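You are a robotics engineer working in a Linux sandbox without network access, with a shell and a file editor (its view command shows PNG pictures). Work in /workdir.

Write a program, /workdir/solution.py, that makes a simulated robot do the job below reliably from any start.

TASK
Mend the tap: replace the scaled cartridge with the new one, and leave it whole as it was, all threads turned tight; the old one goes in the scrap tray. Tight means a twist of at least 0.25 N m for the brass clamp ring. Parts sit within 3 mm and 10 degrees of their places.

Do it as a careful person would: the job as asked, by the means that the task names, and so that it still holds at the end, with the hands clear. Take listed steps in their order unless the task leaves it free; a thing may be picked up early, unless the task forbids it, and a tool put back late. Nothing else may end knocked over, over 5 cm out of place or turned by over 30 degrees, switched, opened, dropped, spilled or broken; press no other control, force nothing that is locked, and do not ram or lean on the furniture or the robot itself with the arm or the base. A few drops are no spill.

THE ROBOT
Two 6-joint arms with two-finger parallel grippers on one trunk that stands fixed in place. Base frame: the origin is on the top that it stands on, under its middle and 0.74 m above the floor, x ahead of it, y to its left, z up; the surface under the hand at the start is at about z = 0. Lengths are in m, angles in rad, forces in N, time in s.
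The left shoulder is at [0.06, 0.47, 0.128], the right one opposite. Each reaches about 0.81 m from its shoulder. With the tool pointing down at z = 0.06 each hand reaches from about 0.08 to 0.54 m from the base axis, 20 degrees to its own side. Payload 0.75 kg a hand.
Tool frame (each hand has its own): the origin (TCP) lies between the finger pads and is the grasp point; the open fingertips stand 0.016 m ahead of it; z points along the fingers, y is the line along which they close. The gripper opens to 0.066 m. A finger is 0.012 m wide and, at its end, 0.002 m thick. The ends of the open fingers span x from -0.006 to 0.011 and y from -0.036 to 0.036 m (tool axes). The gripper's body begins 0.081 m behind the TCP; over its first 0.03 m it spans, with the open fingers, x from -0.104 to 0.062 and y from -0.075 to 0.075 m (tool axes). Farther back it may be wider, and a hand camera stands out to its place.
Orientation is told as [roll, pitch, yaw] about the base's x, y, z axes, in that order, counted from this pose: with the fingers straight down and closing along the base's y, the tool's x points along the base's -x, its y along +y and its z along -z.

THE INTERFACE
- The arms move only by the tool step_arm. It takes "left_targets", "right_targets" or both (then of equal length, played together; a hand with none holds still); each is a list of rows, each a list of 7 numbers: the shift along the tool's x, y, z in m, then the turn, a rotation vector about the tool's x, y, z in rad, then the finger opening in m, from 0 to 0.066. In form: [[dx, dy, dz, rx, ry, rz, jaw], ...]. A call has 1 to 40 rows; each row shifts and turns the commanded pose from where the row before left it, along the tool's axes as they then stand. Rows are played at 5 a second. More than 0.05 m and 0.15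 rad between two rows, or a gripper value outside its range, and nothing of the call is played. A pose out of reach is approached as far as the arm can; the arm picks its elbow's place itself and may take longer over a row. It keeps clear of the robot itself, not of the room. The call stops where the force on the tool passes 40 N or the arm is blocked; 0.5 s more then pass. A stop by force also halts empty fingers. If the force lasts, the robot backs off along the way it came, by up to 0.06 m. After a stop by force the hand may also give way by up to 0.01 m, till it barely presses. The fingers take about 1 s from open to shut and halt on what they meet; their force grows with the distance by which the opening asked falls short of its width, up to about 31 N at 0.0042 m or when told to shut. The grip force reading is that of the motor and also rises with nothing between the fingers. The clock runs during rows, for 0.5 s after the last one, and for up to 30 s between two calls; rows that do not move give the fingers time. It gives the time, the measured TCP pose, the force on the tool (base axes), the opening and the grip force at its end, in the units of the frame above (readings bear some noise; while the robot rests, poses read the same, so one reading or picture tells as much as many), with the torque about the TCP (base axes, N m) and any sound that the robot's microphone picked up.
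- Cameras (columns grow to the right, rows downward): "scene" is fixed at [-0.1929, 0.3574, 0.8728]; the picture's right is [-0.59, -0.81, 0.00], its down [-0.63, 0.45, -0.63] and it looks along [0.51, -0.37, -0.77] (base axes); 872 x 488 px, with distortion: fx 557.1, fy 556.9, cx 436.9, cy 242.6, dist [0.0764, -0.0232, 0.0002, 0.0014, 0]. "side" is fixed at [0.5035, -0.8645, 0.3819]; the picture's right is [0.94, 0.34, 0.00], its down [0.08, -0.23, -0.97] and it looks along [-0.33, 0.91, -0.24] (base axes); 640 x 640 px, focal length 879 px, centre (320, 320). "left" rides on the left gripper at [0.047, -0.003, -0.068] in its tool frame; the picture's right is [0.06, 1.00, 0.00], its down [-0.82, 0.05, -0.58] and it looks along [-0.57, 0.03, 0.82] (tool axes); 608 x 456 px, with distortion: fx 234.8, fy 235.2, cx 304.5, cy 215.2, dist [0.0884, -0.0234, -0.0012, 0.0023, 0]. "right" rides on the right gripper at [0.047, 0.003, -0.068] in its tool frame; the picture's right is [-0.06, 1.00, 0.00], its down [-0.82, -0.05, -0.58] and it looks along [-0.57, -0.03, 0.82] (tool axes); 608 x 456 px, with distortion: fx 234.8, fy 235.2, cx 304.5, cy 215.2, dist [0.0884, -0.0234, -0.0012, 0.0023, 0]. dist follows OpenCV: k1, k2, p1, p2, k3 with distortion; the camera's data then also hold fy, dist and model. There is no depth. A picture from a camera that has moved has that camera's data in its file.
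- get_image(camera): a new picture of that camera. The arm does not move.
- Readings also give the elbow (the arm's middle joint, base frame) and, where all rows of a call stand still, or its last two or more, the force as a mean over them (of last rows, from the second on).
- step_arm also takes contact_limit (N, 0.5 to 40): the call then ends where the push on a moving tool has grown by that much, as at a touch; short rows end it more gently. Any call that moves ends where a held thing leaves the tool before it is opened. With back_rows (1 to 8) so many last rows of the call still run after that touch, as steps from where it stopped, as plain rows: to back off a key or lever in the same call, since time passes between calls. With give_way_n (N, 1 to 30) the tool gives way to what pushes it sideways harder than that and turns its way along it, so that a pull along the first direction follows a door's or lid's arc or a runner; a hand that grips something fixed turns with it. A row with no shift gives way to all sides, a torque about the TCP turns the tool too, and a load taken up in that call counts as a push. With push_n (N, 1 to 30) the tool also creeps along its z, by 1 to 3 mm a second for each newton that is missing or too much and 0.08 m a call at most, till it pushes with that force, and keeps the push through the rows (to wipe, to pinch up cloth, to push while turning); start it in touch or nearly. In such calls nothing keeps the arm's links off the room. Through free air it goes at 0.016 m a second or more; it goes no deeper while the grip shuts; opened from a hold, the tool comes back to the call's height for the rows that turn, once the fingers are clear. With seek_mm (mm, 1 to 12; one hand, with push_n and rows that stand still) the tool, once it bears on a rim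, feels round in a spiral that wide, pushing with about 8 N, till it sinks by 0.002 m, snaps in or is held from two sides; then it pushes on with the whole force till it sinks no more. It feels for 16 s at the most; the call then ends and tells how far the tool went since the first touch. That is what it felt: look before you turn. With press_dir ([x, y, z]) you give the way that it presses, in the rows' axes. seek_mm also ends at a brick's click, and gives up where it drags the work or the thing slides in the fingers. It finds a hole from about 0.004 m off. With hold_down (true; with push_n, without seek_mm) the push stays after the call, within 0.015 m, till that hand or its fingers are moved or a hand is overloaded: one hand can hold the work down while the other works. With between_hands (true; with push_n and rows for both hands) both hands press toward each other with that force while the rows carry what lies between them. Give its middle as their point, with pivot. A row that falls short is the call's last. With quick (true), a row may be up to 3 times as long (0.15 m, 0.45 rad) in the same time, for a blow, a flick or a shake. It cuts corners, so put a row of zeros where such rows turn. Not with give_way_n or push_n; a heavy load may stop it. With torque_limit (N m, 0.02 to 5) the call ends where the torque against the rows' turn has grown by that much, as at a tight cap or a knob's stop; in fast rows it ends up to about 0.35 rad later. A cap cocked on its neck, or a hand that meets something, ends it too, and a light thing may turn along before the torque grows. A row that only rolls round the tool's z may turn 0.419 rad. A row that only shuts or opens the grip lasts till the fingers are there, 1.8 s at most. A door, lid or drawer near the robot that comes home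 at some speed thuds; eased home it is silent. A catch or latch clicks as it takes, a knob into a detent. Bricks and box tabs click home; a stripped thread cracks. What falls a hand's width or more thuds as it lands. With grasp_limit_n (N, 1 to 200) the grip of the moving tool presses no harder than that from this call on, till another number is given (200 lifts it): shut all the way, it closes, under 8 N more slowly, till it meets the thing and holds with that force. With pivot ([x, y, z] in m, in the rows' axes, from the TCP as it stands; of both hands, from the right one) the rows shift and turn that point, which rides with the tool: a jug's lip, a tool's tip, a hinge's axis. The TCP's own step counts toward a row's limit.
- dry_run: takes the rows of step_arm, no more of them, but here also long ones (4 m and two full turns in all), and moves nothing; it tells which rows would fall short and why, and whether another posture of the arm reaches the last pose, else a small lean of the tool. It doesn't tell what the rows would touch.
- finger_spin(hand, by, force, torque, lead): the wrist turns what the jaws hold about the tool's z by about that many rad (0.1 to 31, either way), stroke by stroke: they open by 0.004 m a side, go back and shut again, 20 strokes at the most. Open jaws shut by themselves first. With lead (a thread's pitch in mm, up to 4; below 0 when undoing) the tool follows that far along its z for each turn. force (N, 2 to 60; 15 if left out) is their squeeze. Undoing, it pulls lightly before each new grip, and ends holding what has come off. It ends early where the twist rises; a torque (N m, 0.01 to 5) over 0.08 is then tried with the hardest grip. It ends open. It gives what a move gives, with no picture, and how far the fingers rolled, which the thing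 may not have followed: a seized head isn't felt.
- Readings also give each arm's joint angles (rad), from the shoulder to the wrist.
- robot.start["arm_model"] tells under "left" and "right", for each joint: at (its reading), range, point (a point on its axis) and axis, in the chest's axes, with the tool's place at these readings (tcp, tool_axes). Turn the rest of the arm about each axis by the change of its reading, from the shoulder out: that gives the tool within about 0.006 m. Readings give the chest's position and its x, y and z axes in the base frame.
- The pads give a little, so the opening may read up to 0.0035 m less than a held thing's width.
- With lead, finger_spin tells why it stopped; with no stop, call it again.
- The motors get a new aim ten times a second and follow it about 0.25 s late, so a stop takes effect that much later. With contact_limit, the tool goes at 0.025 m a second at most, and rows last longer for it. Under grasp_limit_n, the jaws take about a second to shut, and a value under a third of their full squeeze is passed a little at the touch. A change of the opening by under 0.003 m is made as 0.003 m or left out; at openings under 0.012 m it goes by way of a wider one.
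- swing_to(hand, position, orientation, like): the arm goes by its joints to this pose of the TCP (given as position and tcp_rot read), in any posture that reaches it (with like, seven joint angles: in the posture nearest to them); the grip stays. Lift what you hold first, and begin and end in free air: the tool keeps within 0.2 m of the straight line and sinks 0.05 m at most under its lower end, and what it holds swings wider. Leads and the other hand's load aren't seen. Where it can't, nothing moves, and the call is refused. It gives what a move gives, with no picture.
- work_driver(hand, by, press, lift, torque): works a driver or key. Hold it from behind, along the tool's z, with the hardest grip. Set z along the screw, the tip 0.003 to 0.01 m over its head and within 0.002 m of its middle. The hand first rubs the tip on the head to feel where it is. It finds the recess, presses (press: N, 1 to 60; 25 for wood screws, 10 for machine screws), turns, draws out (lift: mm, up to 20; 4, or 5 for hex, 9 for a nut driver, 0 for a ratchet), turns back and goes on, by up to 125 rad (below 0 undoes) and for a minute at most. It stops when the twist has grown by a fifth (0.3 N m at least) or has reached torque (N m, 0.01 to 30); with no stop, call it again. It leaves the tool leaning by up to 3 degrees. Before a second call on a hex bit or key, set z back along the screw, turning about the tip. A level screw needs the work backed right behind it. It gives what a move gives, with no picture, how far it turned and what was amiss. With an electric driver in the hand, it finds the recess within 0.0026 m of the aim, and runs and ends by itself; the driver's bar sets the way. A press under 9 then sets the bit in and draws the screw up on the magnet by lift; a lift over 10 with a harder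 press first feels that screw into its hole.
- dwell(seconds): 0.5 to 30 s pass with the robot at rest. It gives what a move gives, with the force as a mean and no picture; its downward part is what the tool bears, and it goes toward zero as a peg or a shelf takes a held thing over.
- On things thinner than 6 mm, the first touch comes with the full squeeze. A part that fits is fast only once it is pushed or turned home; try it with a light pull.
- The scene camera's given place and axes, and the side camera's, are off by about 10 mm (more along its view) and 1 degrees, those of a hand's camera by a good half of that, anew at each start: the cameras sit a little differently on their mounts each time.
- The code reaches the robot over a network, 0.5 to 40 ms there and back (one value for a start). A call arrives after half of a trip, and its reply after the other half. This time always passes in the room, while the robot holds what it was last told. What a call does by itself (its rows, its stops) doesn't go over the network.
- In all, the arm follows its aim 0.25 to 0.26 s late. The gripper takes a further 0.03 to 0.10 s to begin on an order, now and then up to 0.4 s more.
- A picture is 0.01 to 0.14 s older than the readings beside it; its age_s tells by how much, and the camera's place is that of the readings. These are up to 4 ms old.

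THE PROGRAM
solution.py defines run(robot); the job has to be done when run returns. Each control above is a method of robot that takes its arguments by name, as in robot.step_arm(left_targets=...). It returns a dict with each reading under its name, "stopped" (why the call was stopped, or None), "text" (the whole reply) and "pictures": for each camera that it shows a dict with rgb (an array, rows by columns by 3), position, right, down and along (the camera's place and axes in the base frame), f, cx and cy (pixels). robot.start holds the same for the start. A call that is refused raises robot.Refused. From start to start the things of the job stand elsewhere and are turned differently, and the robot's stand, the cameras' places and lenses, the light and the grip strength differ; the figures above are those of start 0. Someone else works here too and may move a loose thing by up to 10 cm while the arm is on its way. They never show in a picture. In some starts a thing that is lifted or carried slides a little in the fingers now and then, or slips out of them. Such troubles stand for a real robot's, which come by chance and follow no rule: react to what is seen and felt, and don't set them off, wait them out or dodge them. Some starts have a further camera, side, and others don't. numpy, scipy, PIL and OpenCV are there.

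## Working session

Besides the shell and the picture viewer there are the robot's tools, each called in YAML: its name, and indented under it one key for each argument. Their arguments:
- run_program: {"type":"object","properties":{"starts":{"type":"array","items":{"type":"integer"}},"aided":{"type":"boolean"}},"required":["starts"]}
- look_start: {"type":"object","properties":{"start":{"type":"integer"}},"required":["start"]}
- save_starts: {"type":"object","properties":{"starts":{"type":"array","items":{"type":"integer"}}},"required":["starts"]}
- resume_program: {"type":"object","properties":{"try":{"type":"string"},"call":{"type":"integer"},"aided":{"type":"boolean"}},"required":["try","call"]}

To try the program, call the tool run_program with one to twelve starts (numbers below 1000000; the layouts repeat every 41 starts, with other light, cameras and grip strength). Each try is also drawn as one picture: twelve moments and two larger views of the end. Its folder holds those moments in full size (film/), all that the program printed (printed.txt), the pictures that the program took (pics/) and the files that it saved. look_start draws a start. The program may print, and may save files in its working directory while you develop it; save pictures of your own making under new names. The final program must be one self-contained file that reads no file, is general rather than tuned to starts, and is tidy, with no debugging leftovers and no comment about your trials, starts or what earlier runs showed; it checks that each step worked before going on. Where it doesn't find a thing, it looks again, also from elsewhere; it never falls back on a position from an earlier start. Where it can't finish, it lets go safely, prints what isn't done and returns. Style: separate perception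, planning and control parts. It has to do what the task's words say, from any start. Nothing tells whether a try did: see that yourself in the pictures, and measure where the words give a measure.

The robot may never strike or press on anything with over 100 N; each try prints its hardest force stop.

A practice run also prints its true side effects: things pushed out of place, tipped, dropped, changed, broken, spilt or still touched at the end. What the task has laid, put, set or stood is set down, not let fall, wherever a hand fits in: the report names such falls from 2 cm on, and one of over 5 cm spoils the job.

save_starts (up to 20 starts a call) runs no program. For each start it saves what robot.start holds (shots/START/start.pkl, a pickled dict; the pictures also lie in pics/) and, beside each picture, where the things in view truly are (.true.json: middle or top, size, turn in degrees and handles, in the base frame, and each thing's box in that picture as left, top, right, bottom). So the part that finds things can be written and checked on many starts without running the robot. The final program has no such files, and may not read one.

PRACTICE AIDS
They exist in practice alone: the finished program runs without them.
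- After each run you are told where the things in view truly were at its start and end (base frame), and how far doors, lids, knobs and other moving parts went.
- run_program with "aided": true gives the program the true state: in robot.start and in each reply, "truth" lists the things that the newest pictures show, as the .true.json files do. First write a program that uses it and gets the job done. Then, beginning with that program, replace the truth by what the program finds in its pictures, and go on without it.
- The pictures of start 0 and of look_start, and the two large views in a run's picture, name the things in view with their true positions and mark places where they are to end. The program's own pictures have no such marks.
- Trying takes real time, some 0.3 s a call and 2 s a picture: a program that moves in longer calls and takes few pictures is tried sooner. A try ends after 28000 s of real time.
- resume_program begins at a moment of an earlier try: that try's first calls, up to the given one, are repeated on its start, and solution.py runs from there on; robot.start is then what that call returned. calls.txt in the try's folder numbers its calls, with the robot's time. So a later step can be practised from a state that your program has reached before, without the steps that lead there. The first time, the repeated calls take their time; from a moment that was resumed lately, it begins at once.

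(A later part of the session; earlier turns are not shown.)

View /workdir/pics/t.png

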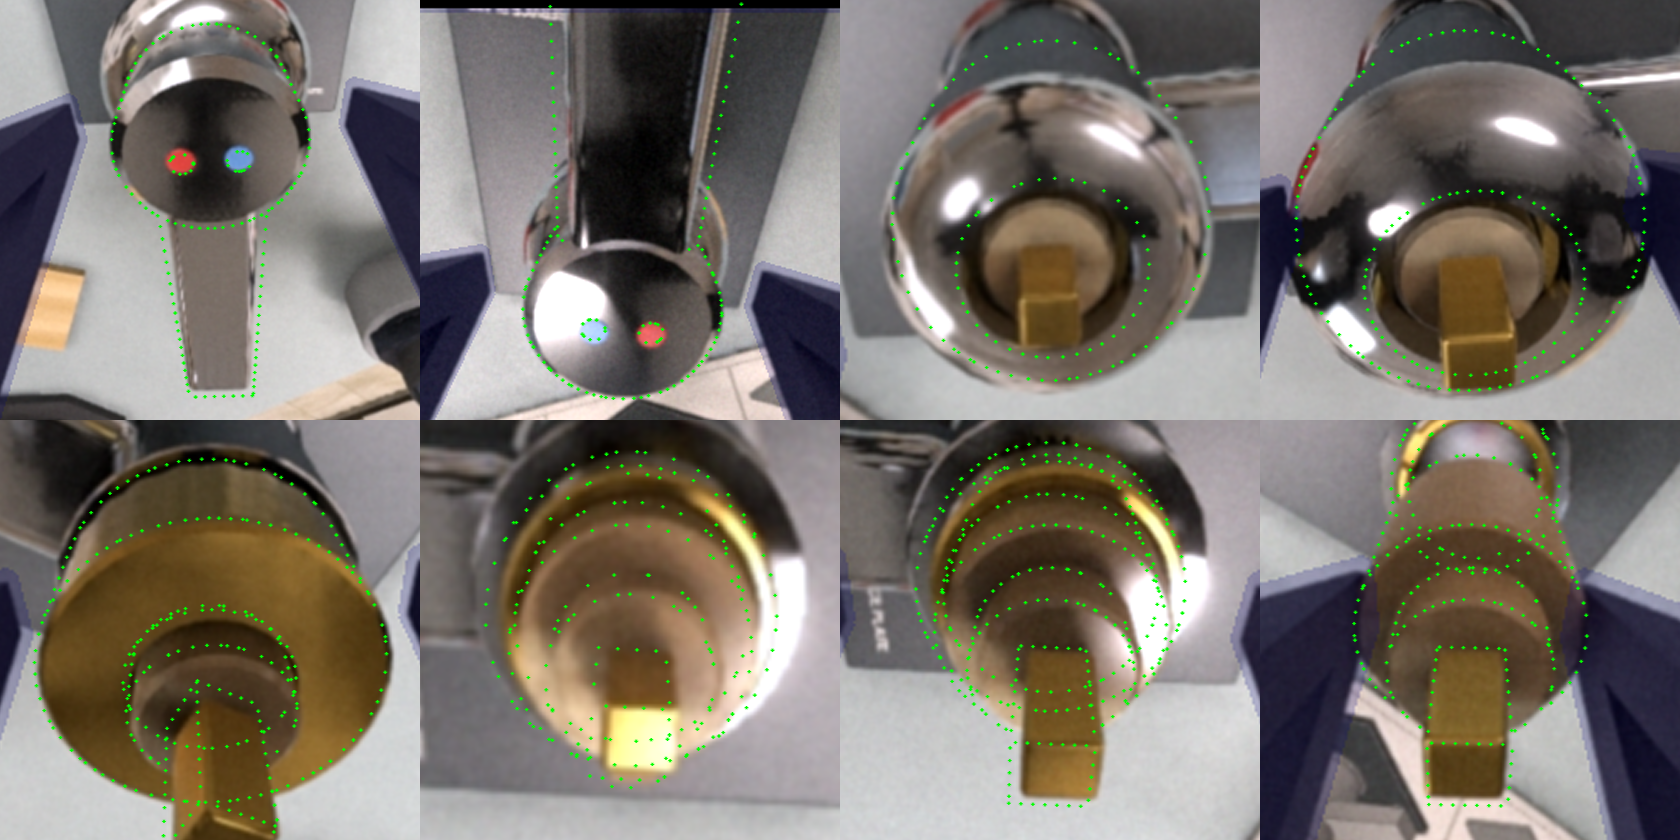

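```bash
cd /workdir; ls; wc -l src/*.py dev/*.py; cat src/1_geometry.py
```

```text
cal
dev
pics
runs
shots
solution.py
src
start0
t_leaf.py
t_list.py
t_list2.py
   177 src/1_geometry.py
   108 src/2_shapes.py
   297 src/3_perception.py
    62 src/4_planning.py
   139 src/5_control.py
    27 dev/a1.py
    17 dev/a10.py
    14 dev/a2.py
    78 dev/a3.py
    53 dev/a4.py
    25 dev/a5.py
    42 dev/a6.py
    19 dev/a7.py
     6 dev/a8.py
    18 dev/a9.py
    21 dev/b1.py
    13 dev/b2.py
    16 dev/brief.py
    17 dev/c1.py
    11 dev/calls.py
    16 dev/cam.py
    23 dev/dbg.py
    63 dev/devlib.py
    28 dev/e1.py
    27 dev/e2.py
    18 dev/e3.py
    28 dev/e4.py
    16 dev/e5.py
    25 dev/e6.py
    49 dev/e7.py
    28 dev/e8.py
    23 dev/e9.py
    39 dev/f1.py
    68 dev/f2.py
    70 dev/f3.py
    36 dev/f4.py
    23 dev/kin.py
     6 dev/mk.py
   100 dev/p0.py
    19 dev/tile.py
    10 dev/view.py
    75 dev/xlib.py
  1950 total
"""Mend a mixer tap: swap its scaled cartridge for the new one and put it together again.

The file has five parts: geometry, the shapes of the things, perception, planning and control.
The job at the end strings them together. Poses are 4 x 4 matrices in the base frame.
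"""
from collections import namedtuple
from contextlib import suppress
from itertools import product

import cv2
import numpy as np
from scipy.spatial import ConvexHull
from scipy.spatial.transform import Rotation

MM = 0.001
DEG = np.pi / 180
X, Y, Z = np.eye(3)


class Trouble(Exception):
    """A step did not come off."""


# ---------------------------------------------------------------------------------------------
# Geometry
# ---------------------------------------------------------------------------------------------

def rotation(vector):
    return cv2.Rodrigues(np.asarray(vector, float))[0]


def rotation_vector(matrix):
    return Rotation.from_matrix(matrix).as_rotvec()


def frame(position=(0, 0, 0), axes=np.eye(3)):
    pose = np.eye(4)
    pose[:3, :3], pose[:3, 3] = axes, position
    return pose


def frame_of_axes(position, axes):
    """The pose with these roughly orthogonal x, y and z axes."""
    u, _, v = np.linalg.svd(np.transpose(axes))
    return frame(position, u @ v)


def inverse(pose):
    return frame(-pose[:3, :3].T @ pose[:3, 3], pose[:3, :3].T)


def transform(pose, points):
    return points @ pose[:3, :3].T + pose[:3, 3]


def motion(twist):
    """The pose for a shift and a rotation vector, given as six numbers."""
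    return frame(twist[:3], rotation(twist[3:]))


def twist_of(pose):
    return np.r_[pose[:3, 3], rotation_vector(pose[:3, :3])]


def turn(vector, point=(0, 0, 0)):
    """The rotation about an axis through a point."""
    axes = rotation(vector)
    return frame(point - axes @ point, axes)


def raised(pose, height):
    return frame(height * Z) @ pose


def between(start, end, share):
    swing = rotation_vector(start[:3, :3].T @ end[:3, :3])
    return frame(start[:3, 3] + share * (end[:3, 3] - start[:3, 3]),
                 start[:3, :3] @ rotation(share * swing))


def upright(position, yaw=0.0):
    return frame(position, rotation(yaw * Z))


def yaw_of(pose):
    return np.arctan2(pose[1, 0] - pose[0, 1], pose[0, 0] + pose[1, 1])


def lean_of(pose):
    """The angle between the pose's z axis and straight up."""
    return np.arccos(np.clip(pose[2, 2], -1, 1))


def wrapped(angle):
    return (angle + np.pi) % (2 * np.pi) - np.pi


def dot(first, second):
    return np.einsum('...i,...i', first, second)


def norm(vectors):
    return np.sqrt(dot(vectors, vectors))


def unit(vectors):
    return vectors / np.maximum(norm(vectors), 1e-12)[..., None]


def jacobian(function, size):
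    """The value of a function at zero and its derivative there."""
    value = function(np.zeros(size))
    return value, np.stack([(function(step) - value) / 1e-6 for step in np.eye(size) * 1e-6], -1)


HAND_DOWN = frame(axes=np.diag([-1.0, 1.0, -1.0]))


class Kinematics:
    """A waist, two links in a vertical plane and a wrist whose three axes meet."""

    def __init__(self, model, chest):
        self.used = [i for i, axis in enumerate(model['axis']) if norm(axis) > 0.5]
        self.points = transform(chest, np.array(model['point'])[self.used])
        self.axes = unit(np.array(model['axis'])[self.used] @ chest[:3, :3].T)
        self.limits = np.array(model['range'])[self.used]
        self.tool = chest @ frame_of_axes(model['tcp'], model['tool_axes'])
        self.rest = np.array(model['at'])[self.used]
        straight = np.r_[self.rest[:3], 0, 0, 0]
        self.tool, self.points, self.axes = self.chain(straight)
        self.rest = straight
        self.shoulder = self.points[1]
        self.wrist_in_tool = transform(inverse(self.tool), self.points[4])
        self.links = norm(self.points[[2, 4]] - self.points[[1, 2]])
        across = unit(np.cross(Z, self.points[4] - self.shoulder))
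        self.senses = np.sign([self.axes[0] @ Z, -self.axes[1] @ across, -self.axes[2] @ across])
        self.rest_angles = self._arm_angles(self.points[4])
        self.wrist_frame = frame_of_axes(
            (0, 0, 0), [self.axes[3], self.axes[4], np.cross(self.axes[3], self.axes[4])])[:3, :3]
        self.roll_sense = np.sign(self.axes[3] @ self.axes[5])

    def chain(self, joints):
        """The tool's pose, and a point and the direction of each joint's axis."""
        pose, points, axes = np.eye(4), [], []
        for point, axis, angle in zip(self.points, self.axes, joints - self.rest):
            points.append(transform(pose, point))
            axes.append(pose[:3, :3] @ axis)
            pose = pose @ turn(axis * angle, point)
        return pose @ self.tool, np.array(points), np.array(axes)

    def forward(self, joints):
        return self.chain(joints)[0]

    def levers(self, joints):
        """How the tool's position changes with each joint, one row a joint."""
        pose, points, axes = self.chain(joints)
        return np.cross(axes, pose[:3, 3] - points)

    def _arm_angles(self, wrist):
        offset = wrist - self.shoulder
        upper, fore = self.links
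        span = min(norm(offset), upper + fore)
        at_shoulder = np.arccos(np.clip((upper**2 + span**2 - fore**2) / (2 * upper * span), -1, 1))
        at_elbow = np.arccos(np.clip((upper**2 + fore**2 - span**2) / (2 * upper * fore), -1, 1))
        rise = np.arctan2(offset[2], norm(offset[:2]))
        return self.senses * [np.arctan2(offset[1], offset[0]), rise + at_shoulder, at_elbow]

    def inverse(self, pose):
        """Joint angles for the pose with the elbow up; beyond reach, the elbow is straight."""
        arm = self.rest[:3] + self._arm_angles(transform(pose, self.wrist_in_tool)) - self.rest_angles
        arm[0] = wrapped(arm[0])
        carried = np.eye(3)
        for axis, angle in zip(self.axes, arm - self.rest[:3]):
            carried = carried @ rotation(axis * angle)
        m = self.wrist_frame.T @ carried.T @ pose[:3, :3] @ self.tool[:3, :3].T @ self.wrist_frame
        return np.r_[arm, np.arctan2(m[1, 0], -m[2, 0]), np.arccos(np.clip(m[0, 0], -1, 1)),
                     self.roll_sense * np.arctan2(m[0, 1], m[0, 2])]
```

```bash
cd /workdir; cat src/2_shapes.py; cat src/3_perception.py
```

```text
# ---------------------------------------------------------------------------------------------
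# Shapes: each thing is a few convex solids whose edges can be looked for in a picture
# ---------------------------------------------------------------------------------------------

# How a solid's colour differs from its surroundings, in red, green and blue.
ANY = np.zeros(3)
DARK = -np.ones(3) / np.sqrt(3)
BLUE = np.array([-1.0, 0.0, 1.0]) / np.sqrt(2)
BRASS = np.array([1.0, 1.0, -2.0]) / np.sqrt(6)
RED = np.array([2.0, -1.0, -1.0]) / np.sqrt(6)

Outline = namedtuple('Outline', 'points normals tints depths')


class Solid:
    """A convex solid. One that is not traced only hides what lies behind it."""

    def __init__(self, vertices, tint=ANY, creases=False, traced=True):
        self.vertices, self.tint, self.traced = np.array(vertices, float), tint, traced
        hull = ConvexHull(self.vertices)
        self.planes = np.unique(hull.equations.round(7), axis=0)
        face, corner = np.nonzero(hull.neighbors > np.arange(len(hull.neighbors))[:, None])
        faces = hull.equations[np.c_[face, hull.neighbors[face, corner]]]
        ends = self.vertices[hull.simplices[face[:, None], (corner[:, None] + [1, 2]) % 3]]
        bend = np.sum(faces[:, 0, :3] * faces[:, 1, :3], 1)
        real = bend < 1 - 1e-7
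        self.faces, self.ends, self.sharp = faces[real], ends[real], creases & (bend[real] < 0.5)
        self.depth = np.sort(np.ptp(self.vertices, axis=0))[1] / 2

    def outline(self, eye):
        """Evenly spread points on the silhouette and the creases, as seen from the eye."""
        facing = self.faces[..., :3] @ eye + self.faces[..., 3] > 0
        rim = facing[:, 0] != facing[:, 1]
        edges = np.flatnonzero(rim | (facing[:, 0] & self.sharp))
        rays = unit(self.ends[edges] - eye)
        run = np.r_[0, np.cumsum(norm(rays[:, 0] - rays[:, 1]))]
        count = int(np.clip(run[-1] / 0.02, 10, 130))
        place = np.interp((np.arange(count) + 0.5) / count * run[-1], run, np.arange(len(run)))
        edge = edges[place.astype(int)]
        start, step = self.ends[edge, 0], self.ends[edge, 1] - self.ends[edge, 0]
        points = start + step * (place % 1)[:, None]
        normals = unit(np.cross(step, points - eye))
        normals *= np.sign(np.sum(normals * (points - self.vertices.mean(0)), 1))[:, None]
        return Outline(points, normals, np.outer(rim[edge], self.tint), np.full(count, self.depth))

    def hides(self, points, eye):
        near = points + 1.5 * MM * unit(eye - points)
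        here = near @ self.planes[:, :3].T + self.planes[:, 3] - 0.3 * MM
        there = self.planes[:, :3] @ eye + self.planes[:, 3] - 0.3 * MM
        crossing = here / np.where(here == there, 1e-9, here - there)
        enter = np.where(here > 0, np.where(there > 0, 2, crossing), 0).max(1)
        leave = np.where((here <= 0) & (there > 0), crossing, 1).min(1)
        return enter < leave


def outline_of(shape, eye):
    """The edge points of a list of solids that the eye can see."""
    pieces = []
    for solid in shape:
        if solid.traced:
            piece = solid.outline(eye)
            free = np.ones(len(piece.points), bool)
            for other in shape:
                if other is not solid:
                    free &= ~other.hides(piece.points, eye)
            pieces.append([field[free] for field in piece])
    return Outline(*map(np.concatenate, zip(*pieces)))


def turned(profile, centre=(0, 0), **style):
    """A solid of revolution; the profile lists radius and height in mm."""
    angles = np.arange(40) * np.pi / 20
    return Solid([(MM * (centre[0] + r * np.cos(a)), MM * (centre[1] + r * np.sin(a)), MM * z)
                  for r, z in profile for a in angles], **style)


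def disc(radius, height, **style):
    return turned([(radius, height - 0.1), (radius, height)], **style)


def block(xs, ys, zs, **style):
    """A box; the bounds are in mm."""
    return Solid(MM * np.array(list(product(xs, ys, zs))), **style)


def lifted(shape, height):
    return [Solid(solid.vertices + height * Z, solid.tint, solid.sharp.any(), solid.traced)
            for solid in shape]


# The tap's frame lies on the table under its axis; the slot is at +x and the spout at -y.
PLATE = block((-80, 80), (-75, 75), (4, 12), tint=DARK)
TAP_BODY = [turned([(30.5, 12), (30.5, 98)], traced=False),
            block((-20, 20), (-118, 0), (38, 73), traced=False)]
DOT_HEIGHT = 24.5 * MM
DOT_SPACING = 12 * MM
LEVER_SEAT = 138 * MM
DOTS = [disc(2.5, 24.5, centre=(-6, 0), tint=RED), disc(2.5, 24.5, centre=(6, 0), tint=BLUE)]
WHOLE_TAP = [PLATE, *TAP_BODY, turned([(30, 98), (30, 136)], traced=False),
             turned([(22, 136), (22, 162)], traced=False),
             block((-15, 15), (-102, 0), (151, 162), traced=False), *lifted(DOTS, LEVER_SEAT)]

# One finger's silhouette in the tool frame, counted from its gripping face: a point far up the
# back, the two corners of the tip, and a point far up the face.
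FINGER = MM * np.array([[15.6, 17.3, -19.6], [8.9, 0.2, 16.1], [-1.0, -0.2, 14.9], [-25.1, 6.6, -49.8]])
OPEN = 66 * MM


# ---------------------------------------------------------------------------------------------
# Perception
# ---------------------------------------------------------------------------------------------

Fit = namedtuple('Fit', 'pose score count information')
Prior = namedtuple('Prior', 'pivot spread')   # standard deviations of a twist in the pivot's frame


def prior(pivot, shifts, turns):
    """A prior with its shifts given in mm and its turns in degrees."""
    return Prior(pivot, np.r_[np.multiply(shifts, MM), np.multiply(turns, DEG)])


def sample(image, pixels):
    """The image's values at an array of pixels that has two or three dimensions."""
    grid = np.float32(pixels).reshape(len(pixels), -1, 2)
    values = cv2.remap(image, grid, None, cv2.INTER_LINEAR, borderMode=cv2.BORDER_REPLICATE)
    return values.reshape(pixels.shape[:-1] + image.shape[2:])


def finger_points(opening, side):
    return (FINGER + opening / 2 * Y) * [1, side, 1]


class Picture:
    """A hand camera's picture, in colours that make the table a neutral 1."""

    def __init__(self, data, pose, table_colour):
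        self.pose = pose
        self.focal = np.array([data['f'], data.get('fy', data['f'])])
        self.centre = np.array([data['cx'], data['cy']])
        self.lens = np.array(data.get('dist', np.zeros(5)), float)
        self.colours = cv2.GaussianBlur(np.float32(data['rgb']) / np.float32(table_colour), (0, 0), 0.6)
        self.free = np.zeros(self.colours.shape[:2], np.uint8)
        self.free[3:-3, 3:-3] = 1

    @property
    def eye(self):
        return self.pose[:3, 3]

    def project(self, points):
        x, y, z = np.moveaxis(transform(inverse(self.pose), points), -1, 0)
        z = np.maximum(z, 0.3 * np.hypot(x, y) + 1e-6)
        x, y = x / z, y / z
        r = np.minimum(x * x + y * y, 3.2)
        k1, k2, p1, p2, k3 = self.lens
        gain = 1 + r * (k1 + r * (k2 + r * k3))
        return self.centre + self.focal * np.stack([x * gain + 2 * p1 * x * y + p2 * (r + 2 * x * x),
                                                    y * gain + 2 * p2 * x * y + p1 * (r + 2 * y * y)], -1)

    def on_level(self, pixels, height):
        """Where the rays through these pixels meet a level plane."""
        matrix = np.array([[self.focal[0], 0, self.centre[0]], [0, self.focal[1], self.centre[1]], [0, 0, 1]])
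        plane = cv2.undistortPointsIter(np.reshape(np.float64(pixels), (-1, 1, 2)), matrix, self.lens,
                                        None, None, (3, 30, 1e-9))[:, 0]
        rays = np.c_[plane, np.ones(len(plane))] @ self.pose[:3, :3].T
        return self.eye + rays * ((height - self.eye[2]) / np.minimum(rays[:, 2], -1e-3))[:, None]

    def shows(self, pixels):
        return sample(self.free, pixels) > 0

    def _blank(self, polygon, margin):
        polygon = np.int32(np.round(polygon))
        cv2.fillPoly(self.free, [polygon], 0)
        cv2.polylines(self.free, [polygon], True, 0, 2 * margin + 1)

    def blank_fingers(self, tool, opening):
        for side in (-1, 1):
            back, tip, toe, face = self.project(transform(tool, finger_points(opening, side)))
            base = tip + 0.7 * (back - tip) + (0, -12 if opening < 0.03 else 0)
            self._blank([tip + 9 * (back - tip), tip, toe, toe + 4 * (face - toe),
                         self.centre + (side * 2000, 2000)], 3)
            if opening < 0.05:
                self._blank([base, base + (side * 600, 0), base + (side * 600, 600)], 3)

    def blank_shape(self, shape, pose, margin=3):
        for solid in shape:
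            pixels = self.project(transform(pose, solid.vertices))
            self._blank(cv2.convexHull(np.float32(pixels))[:, 0], margin)

    def contrast(self, inner, outer, tints):
        """How well the step in colour between two pixels fits an edge with this tint."""
        step = sample(self.colours, inner) - sample(self.colours, outer)
        return np.where(tints.any(-1), dot(step, np.float32(tints)), 0.7 * norm(step))

    def edges_near(self, pixels, normals, tints, reach):
        """The offset of the best edge along each normal, and its contrast."""
        offsets = np.arange(-reach - 0.5, reach + 0.6, 0.5)
        line = pixels[:, None] + normals[:, None] * offsets[:, None]
        along, half = (normals[:, ::-1] * [1, -1])[:, None], 0.8 * normals[:, None]
        strength = np.mean([self.contrast(line + k * along - half, line + k * along + half, tints[:, None])
                            for k in (-1, 0, 1)], 0)
        before, here, after = strength[:, :-2], strength[:, 1:-1], strength[:, 2:]
        peaks = np.where((here >= before) & (here > after), here, 0)
        best = np.arange(len(pixels)), np.argmax(np.sqrt(peaks.clip(0)) * (1 - 0.6 * (offsets[1:-1] / reach)**2), 1)
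        shift = 0.25 * (before - after) / np.minimum(before - 2 * here + after, -1e-9)
        return offsets[1:-1][best[1]] + shift[best].clip(-0.5, 0.5), peaks[best]


class Matcher:
    """Fits a shape to pictures, starting from a guess of its pose."""

    def __init__(self, pictures, shape, guess, belief, tracer=outline_of):
        self.pictures, self.shape, self.guess, self.belief, self.tracer = pictures, shape, guess, belief, tracer
        self.in_pivot = inverse(belief.pivot) @ guess

    def pose(self, twist):
        return self.belief.pivot @ motion(twist) @ self.in_pivot

    def outlines(self, twist):
        """For each picture, the outline in the pivot's frame."""
        for picture in self.pictures:
            outline = self.tracer(self.shape, transform(inverse(self.pose(twist)), picture.eye))
            yield picture, outline._replace(points=transform(self.in_pivot, outline.points),
                                            normals=outline.normals @ self.in_pivot[:3, :3].T)

    def pixels(self, picture, points, twist):
        return picture.project(transform(self.belief.pivot @ motion(twist), points))

    def doubt(self, twists):
        return 0.004 * np.sum((twists / self.belief.spread)**2, -1)

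    def scores(self, around, steps, band):
        """How well each step from a twist fits, judged across a band along the edges."""
        total, count, expected = 0, 0, 0
        for picture, outline in self.outlines(around):
            every = slice(None, None, max(1, len(outline.points) // 60))
            across = outline.normals * np.minimum(band, outline.depths)[:, None]
            points = np.array([outline.points - across, outline.points + across])[:, every]
            pixels, slopes = jacobian(lambda step: self.pixels(picture, points, around + step), 6)
            inner, outer = [(np.float32(steps) @ np.float32(slope.reshape(-1, 6).T)).reshape(len(steps), -1, 2)
                            + np.float32(start) for start, slope in zip(pixels, slopes)]
            shown = picture.shows(inner) & picture.shows(outer)
            total += np.sum(shown * np.tanh(4 * picture.contrast(inner, outer, outline.tints[every])), 1)
            count += shown.sum(1)
            expected += points.shape[1]
        return total / (count + 0.25 * expected + 1) - self.doubt(around + steps)

    def search(self, widest, keep):
        """Promising twists, found by sampling ever closer round the best so far."""
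        random = np.random.default_rng(0)
        points = np.vstack([outline.points for _, outline in self.outlines(np.zeros(6))])
        effect = np.r_[1, 1, 1, [np.sqrt(np.mean(norm(np.cross(axis, points))**2)) for axis in np.eye(3)]]
        finest = 1.2 * min(norm(p.eye - self.guess[:3, 3]) / p.focal[0] for p in self.pictures)
        spread, twists = self.belief.spread, np.zeros((1, 6))
        band = np.clip(0.6 * np.max(spread * effect), finest, widest)
        while True:
            count = int(np.clip(6 * np.prod(1 + 1.5 * spread * effect / band), 100, 12000 // len(twists)))
            steps = np.r_[np.zeros((1, 6)), random.normal(size=(count, 6))] * spread
            scores = np.concatenate([self.scores(around, steps, band) for around in twists])
            tried = (twists[:, None] + steps).reshape(-1, 6)[np.argsort(-scores)[:300]]
            twists = tried[:0]
            while len(tried) and len(twists) < keep:
                twists = np.r_[twists, tried[:1]]
                tried = tried[norm((tried - tried[0]) * effect) > band]
            if band <= finest:
                return twists
            spread = np.minimum(self.belief.spread, 0.7 * band / effect)
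            band = max(band / 2, finest)

    def refine(self, twist):
        """Pulls the outline onto the nearest edges."""
        stiffness = np.diag(self.belief.spread**-2.0)
        for reach in (4, 3, 2, 2):
            matches = []
            for picture, outline in self.outlines(twist):
                pixels = self.pixels(picture, outline.points, twist)
                normals = unit(self.pixels(picture, outline.points + 0.1 * MM * outline.normals, twist) - pixels)
                shown = picture.shows(pixels)
                if shown.any():
                    points, pixels, normals = outline.points[shown], pixels[shown], normals[shown]
                    offsets, strength = picture.edges_near(pixels, normals, outline.tints[shown], reach)
                    matches.append((picture, points, pixels + offsets[:, None] * normals, normals, strength))
            if not matches:
                return Fit(self.guess, 0.0, 0, 0 * stiffness), twist
            trust = np.tanh(np.concatenate([match[4] for match in matches]) / 0.12)
            for scale in (0.6 * reach, 0.4 * reach, 0.3 * reach):
                misses, slopes = jacobian(lambda step: np.concatenate([
                    np.sum((self.pixels(picture, points, twist + step) - targets) * normals, 1)
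                    for picture, points, targets, normals, _ in matches]), 6)
                weights = trust / (1 + (misses / scale)**2)**2
                information = slopes.T @ (slopes * weights[:, None])
                twist = twist - np.linalg.solve(information + stiffness,
                                                slopes.T @ (weights * misses) + stiffness @ twist)
        score = np.sum(trust * np.exp(-(misses / 0.9)**2)) / (len(trust) + 5)
        return Fit(self.pose(twist), score - self.doubt(twist), len(trust), information), twist


def locate(pictures, shape, guess, belief, widest=6 * MM, keep=4, **options):
    """The best fit of the shape near the guess; its score runs from about 0 to 1."""
    matcher = Matcher(pictures, shape, guess, belief, **options)
    fits = [matcher.refine(twist)[0] for twist in matcher.search(widest, keep)]
    return max(fits, key=lambda fit: fit.score)


def best_of(fits):
    return max(fits, key=lambda fit: fit.score, default=Fit(np.eye(4), 0.0, 0, np.zeros((6, 6))))


def finger_outline(opening, eye):
    points, normals = [], []
    for side in (-1, 1):
        corners = finger_points(opening, side)
        for start, end, shares in ((1, 0, np.linspace(0.08, 1, 22)), (1, 2, np.linspace(0.25, 0.75, 6)),
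                                   (2, 3, np.linspace(0.05, 1, 26))):
            step = corners[end] - corners[start]
            points.append(corners[start] + np.outer(shares, step))
            normal = unit(np.cross(step, points[-1] - eye))
            normals.append(normal * np.sign(normal @ (corners[start] - corners.mean(0)))[:, None])
    count = sum(map(len, points))
    return Outline(np.vstack(points), np.vstack(normals), np.tile(DARK, (count, 1)), np.full(count, 5 * MM))


def find_mount(shots, nominal, table_colour):
    """The camera's true pose in the tool frame, from the open fingers' silhouette."""
    backlit = dict(shots[0], rgb=np.percentile([shot['rgb'] for shot in shots], 70, axis=0))
    fit = locate([Picture(backlit, nominal, table_colour)], OPEN, np.eye(4),
                 prior(nominal, (6, 6, 6), (0.5, 0.5, 0.5)), widest=3 * MM, keep=6, tracer=finger_outline)
    return inverse(fit.pose) @ nominal, fit.score


def find_table_colour(shots):
    """The commonest light, greyish colour in the part of the pictures beyond the fingertips."""
    pixels = np.float32([shot['rgb'][:len(shot['rgb']) // 3:3, ::3] for shot in shots]).reshape(-1, 3)
    pixels = pixels[(pixels.min(1) > 60) & (pixels.max(1) < 252)]
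    hues = np.log(pixels[:, [0, 2]] / pixels[:, [1]])
    centre = np.median(hues, 0)
    for reach in (0.15, 0.1, 0.06, 0.04):
        alike = norm(hues - centre) < reach
        centre = np.median(hues[alike], 0) if alike.any() else centre
    return np.median(pixels[alike] if alike.any() else pixels, 0)


def spots(picture, tint, count=25):
    """The pixels and strengths of small spots of a colour."""
    channel = picture.colours @ np.float32(tint)
    blobs = np.max([cv2.GaussianBlur(channel, (0, 0), size) - cv2.GaussianBlur(channel, (0, 0), 2.2 * size)
                    for size in (1.4, 2.8)], 0)
    rows, columns = np.nonzero((blobs == cv2.dilate(blobs, np.ones((7, 7)))) & (blobs > 0.012) & (picture.free > 0))
    best = np.argsort(-blobs[rows, columns])[:count]
    return np.c_[columns, rows][best], blobs[rows, columns][best]


def dot_pairs(picture, height, count=3):
    """Level poses at which the lever's red and blue dot may lie, the likeliest first."""
    (reds, red_strength), (blues, blue_strength) = spots(picture, RED), spots(picture, BLUE)
    if not len(reds) or not len(blues):
        return []
    reds, blues = picture.on_level(reds, height)[:, None], picture.on_level(blues, height)[None]
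    merit = np.minimum.outer(red_strength, blue_strength) * np.exp(-((norm(reds - blues) - DOT_SPACING) / (4 * MM))**2)
    best = np.unravel_index(np.argsort(-merit, axis=None)[:count], merit.shape)
    return [upright(middle, np.arctan2(span[1], span[0]))
            for middle, span, value in zip((reds + blues)[best] / 2, (blues - reds)[best], merit[best]) if value > 0.008]


def sight_tap(picture):
    """The whole tap in a picture whose pose may be off by some degrees."""
    height = LEVER_SEAT + DOT_HEIGHT
    return best_of(locate([picture], WHOLE_TAP, raised(dots, -height), prior(dots, (4, 4, 6), (3, 3, 6)), 8 * MM)
                   for dots in dot_pairs(picture, height))


Sighting = namedtuple('Sighting', 'joints tap_in_camera weight')


def sighting(joints, picture, fit):
    """A fit of the whole tap as a measurement of the pose of its dots in the camera's frame."""
    dots = inverse(picture.pose) @ fit.pose @ frame((LEVER_SEAT + DOT_HEIGHT) * Z)
    scatter = np.linalg.inv(3 * fit.information + np.eye(6)) + np.diag(np.repeat([0.3 * MM, 0.08 * DEG], 3)**2)
    return Sighting(joints, dots, np.linalg.cholesky(np.linalg.inv(scatter)).T)


def calibrate(kinematics, mount, sightings, tap):
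    """The joints' offsets, the camera's mount and the tap's pose that explain the sightings."""
    spread = np.r_[np.multiply((1.5, 0.4, 0.4, 3, 3, 3, 0.4, 0.4, 0.3), DEG), 0.4 * MM, 0.4 * MM, 0.4 * MM, 1, 1, 1]

    def unpack(state):
        return (state[:6], frame(state[9:12]) @ turn(state[6:9], FINGER[1, 2] * Z) @ mount,
                tap @ upright((*state[12:14], 0), state[14]))

    def misses(state):
        offsets, camera, stand = unpack(state)
        dots = stand @ frame((LEVER_SEAT + DOT_HEIGHT) * Z)
        return np.concatenate([
            seen.weight @ twist_of(inverse(kinematics.forward(seen.joints + offsets) @ camera @ seen.tap_in_camera) @ dots)
            for seen in sightings])

    state = np.zeros(len(spread))
    for scale in (1e4, 300, 100, 30, 10, 6, 6):
        miss, slopes = jacobian(lambda step: misses(state + step), len(state))
        errors = np.sum(miss.reshape(-1, 6)**2, 1)
        weights = np.repeat(1 / (1 + errors / scale), 6)
        state -= np.linalg.solve(slopes.T @ (slopes * weights[:, None]) + np.diag(spread**-2),
                                 slopes.T @ (weights * miss) + state / spread**2)
    return (*unpack(state), np.sum(errors < 25))
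```

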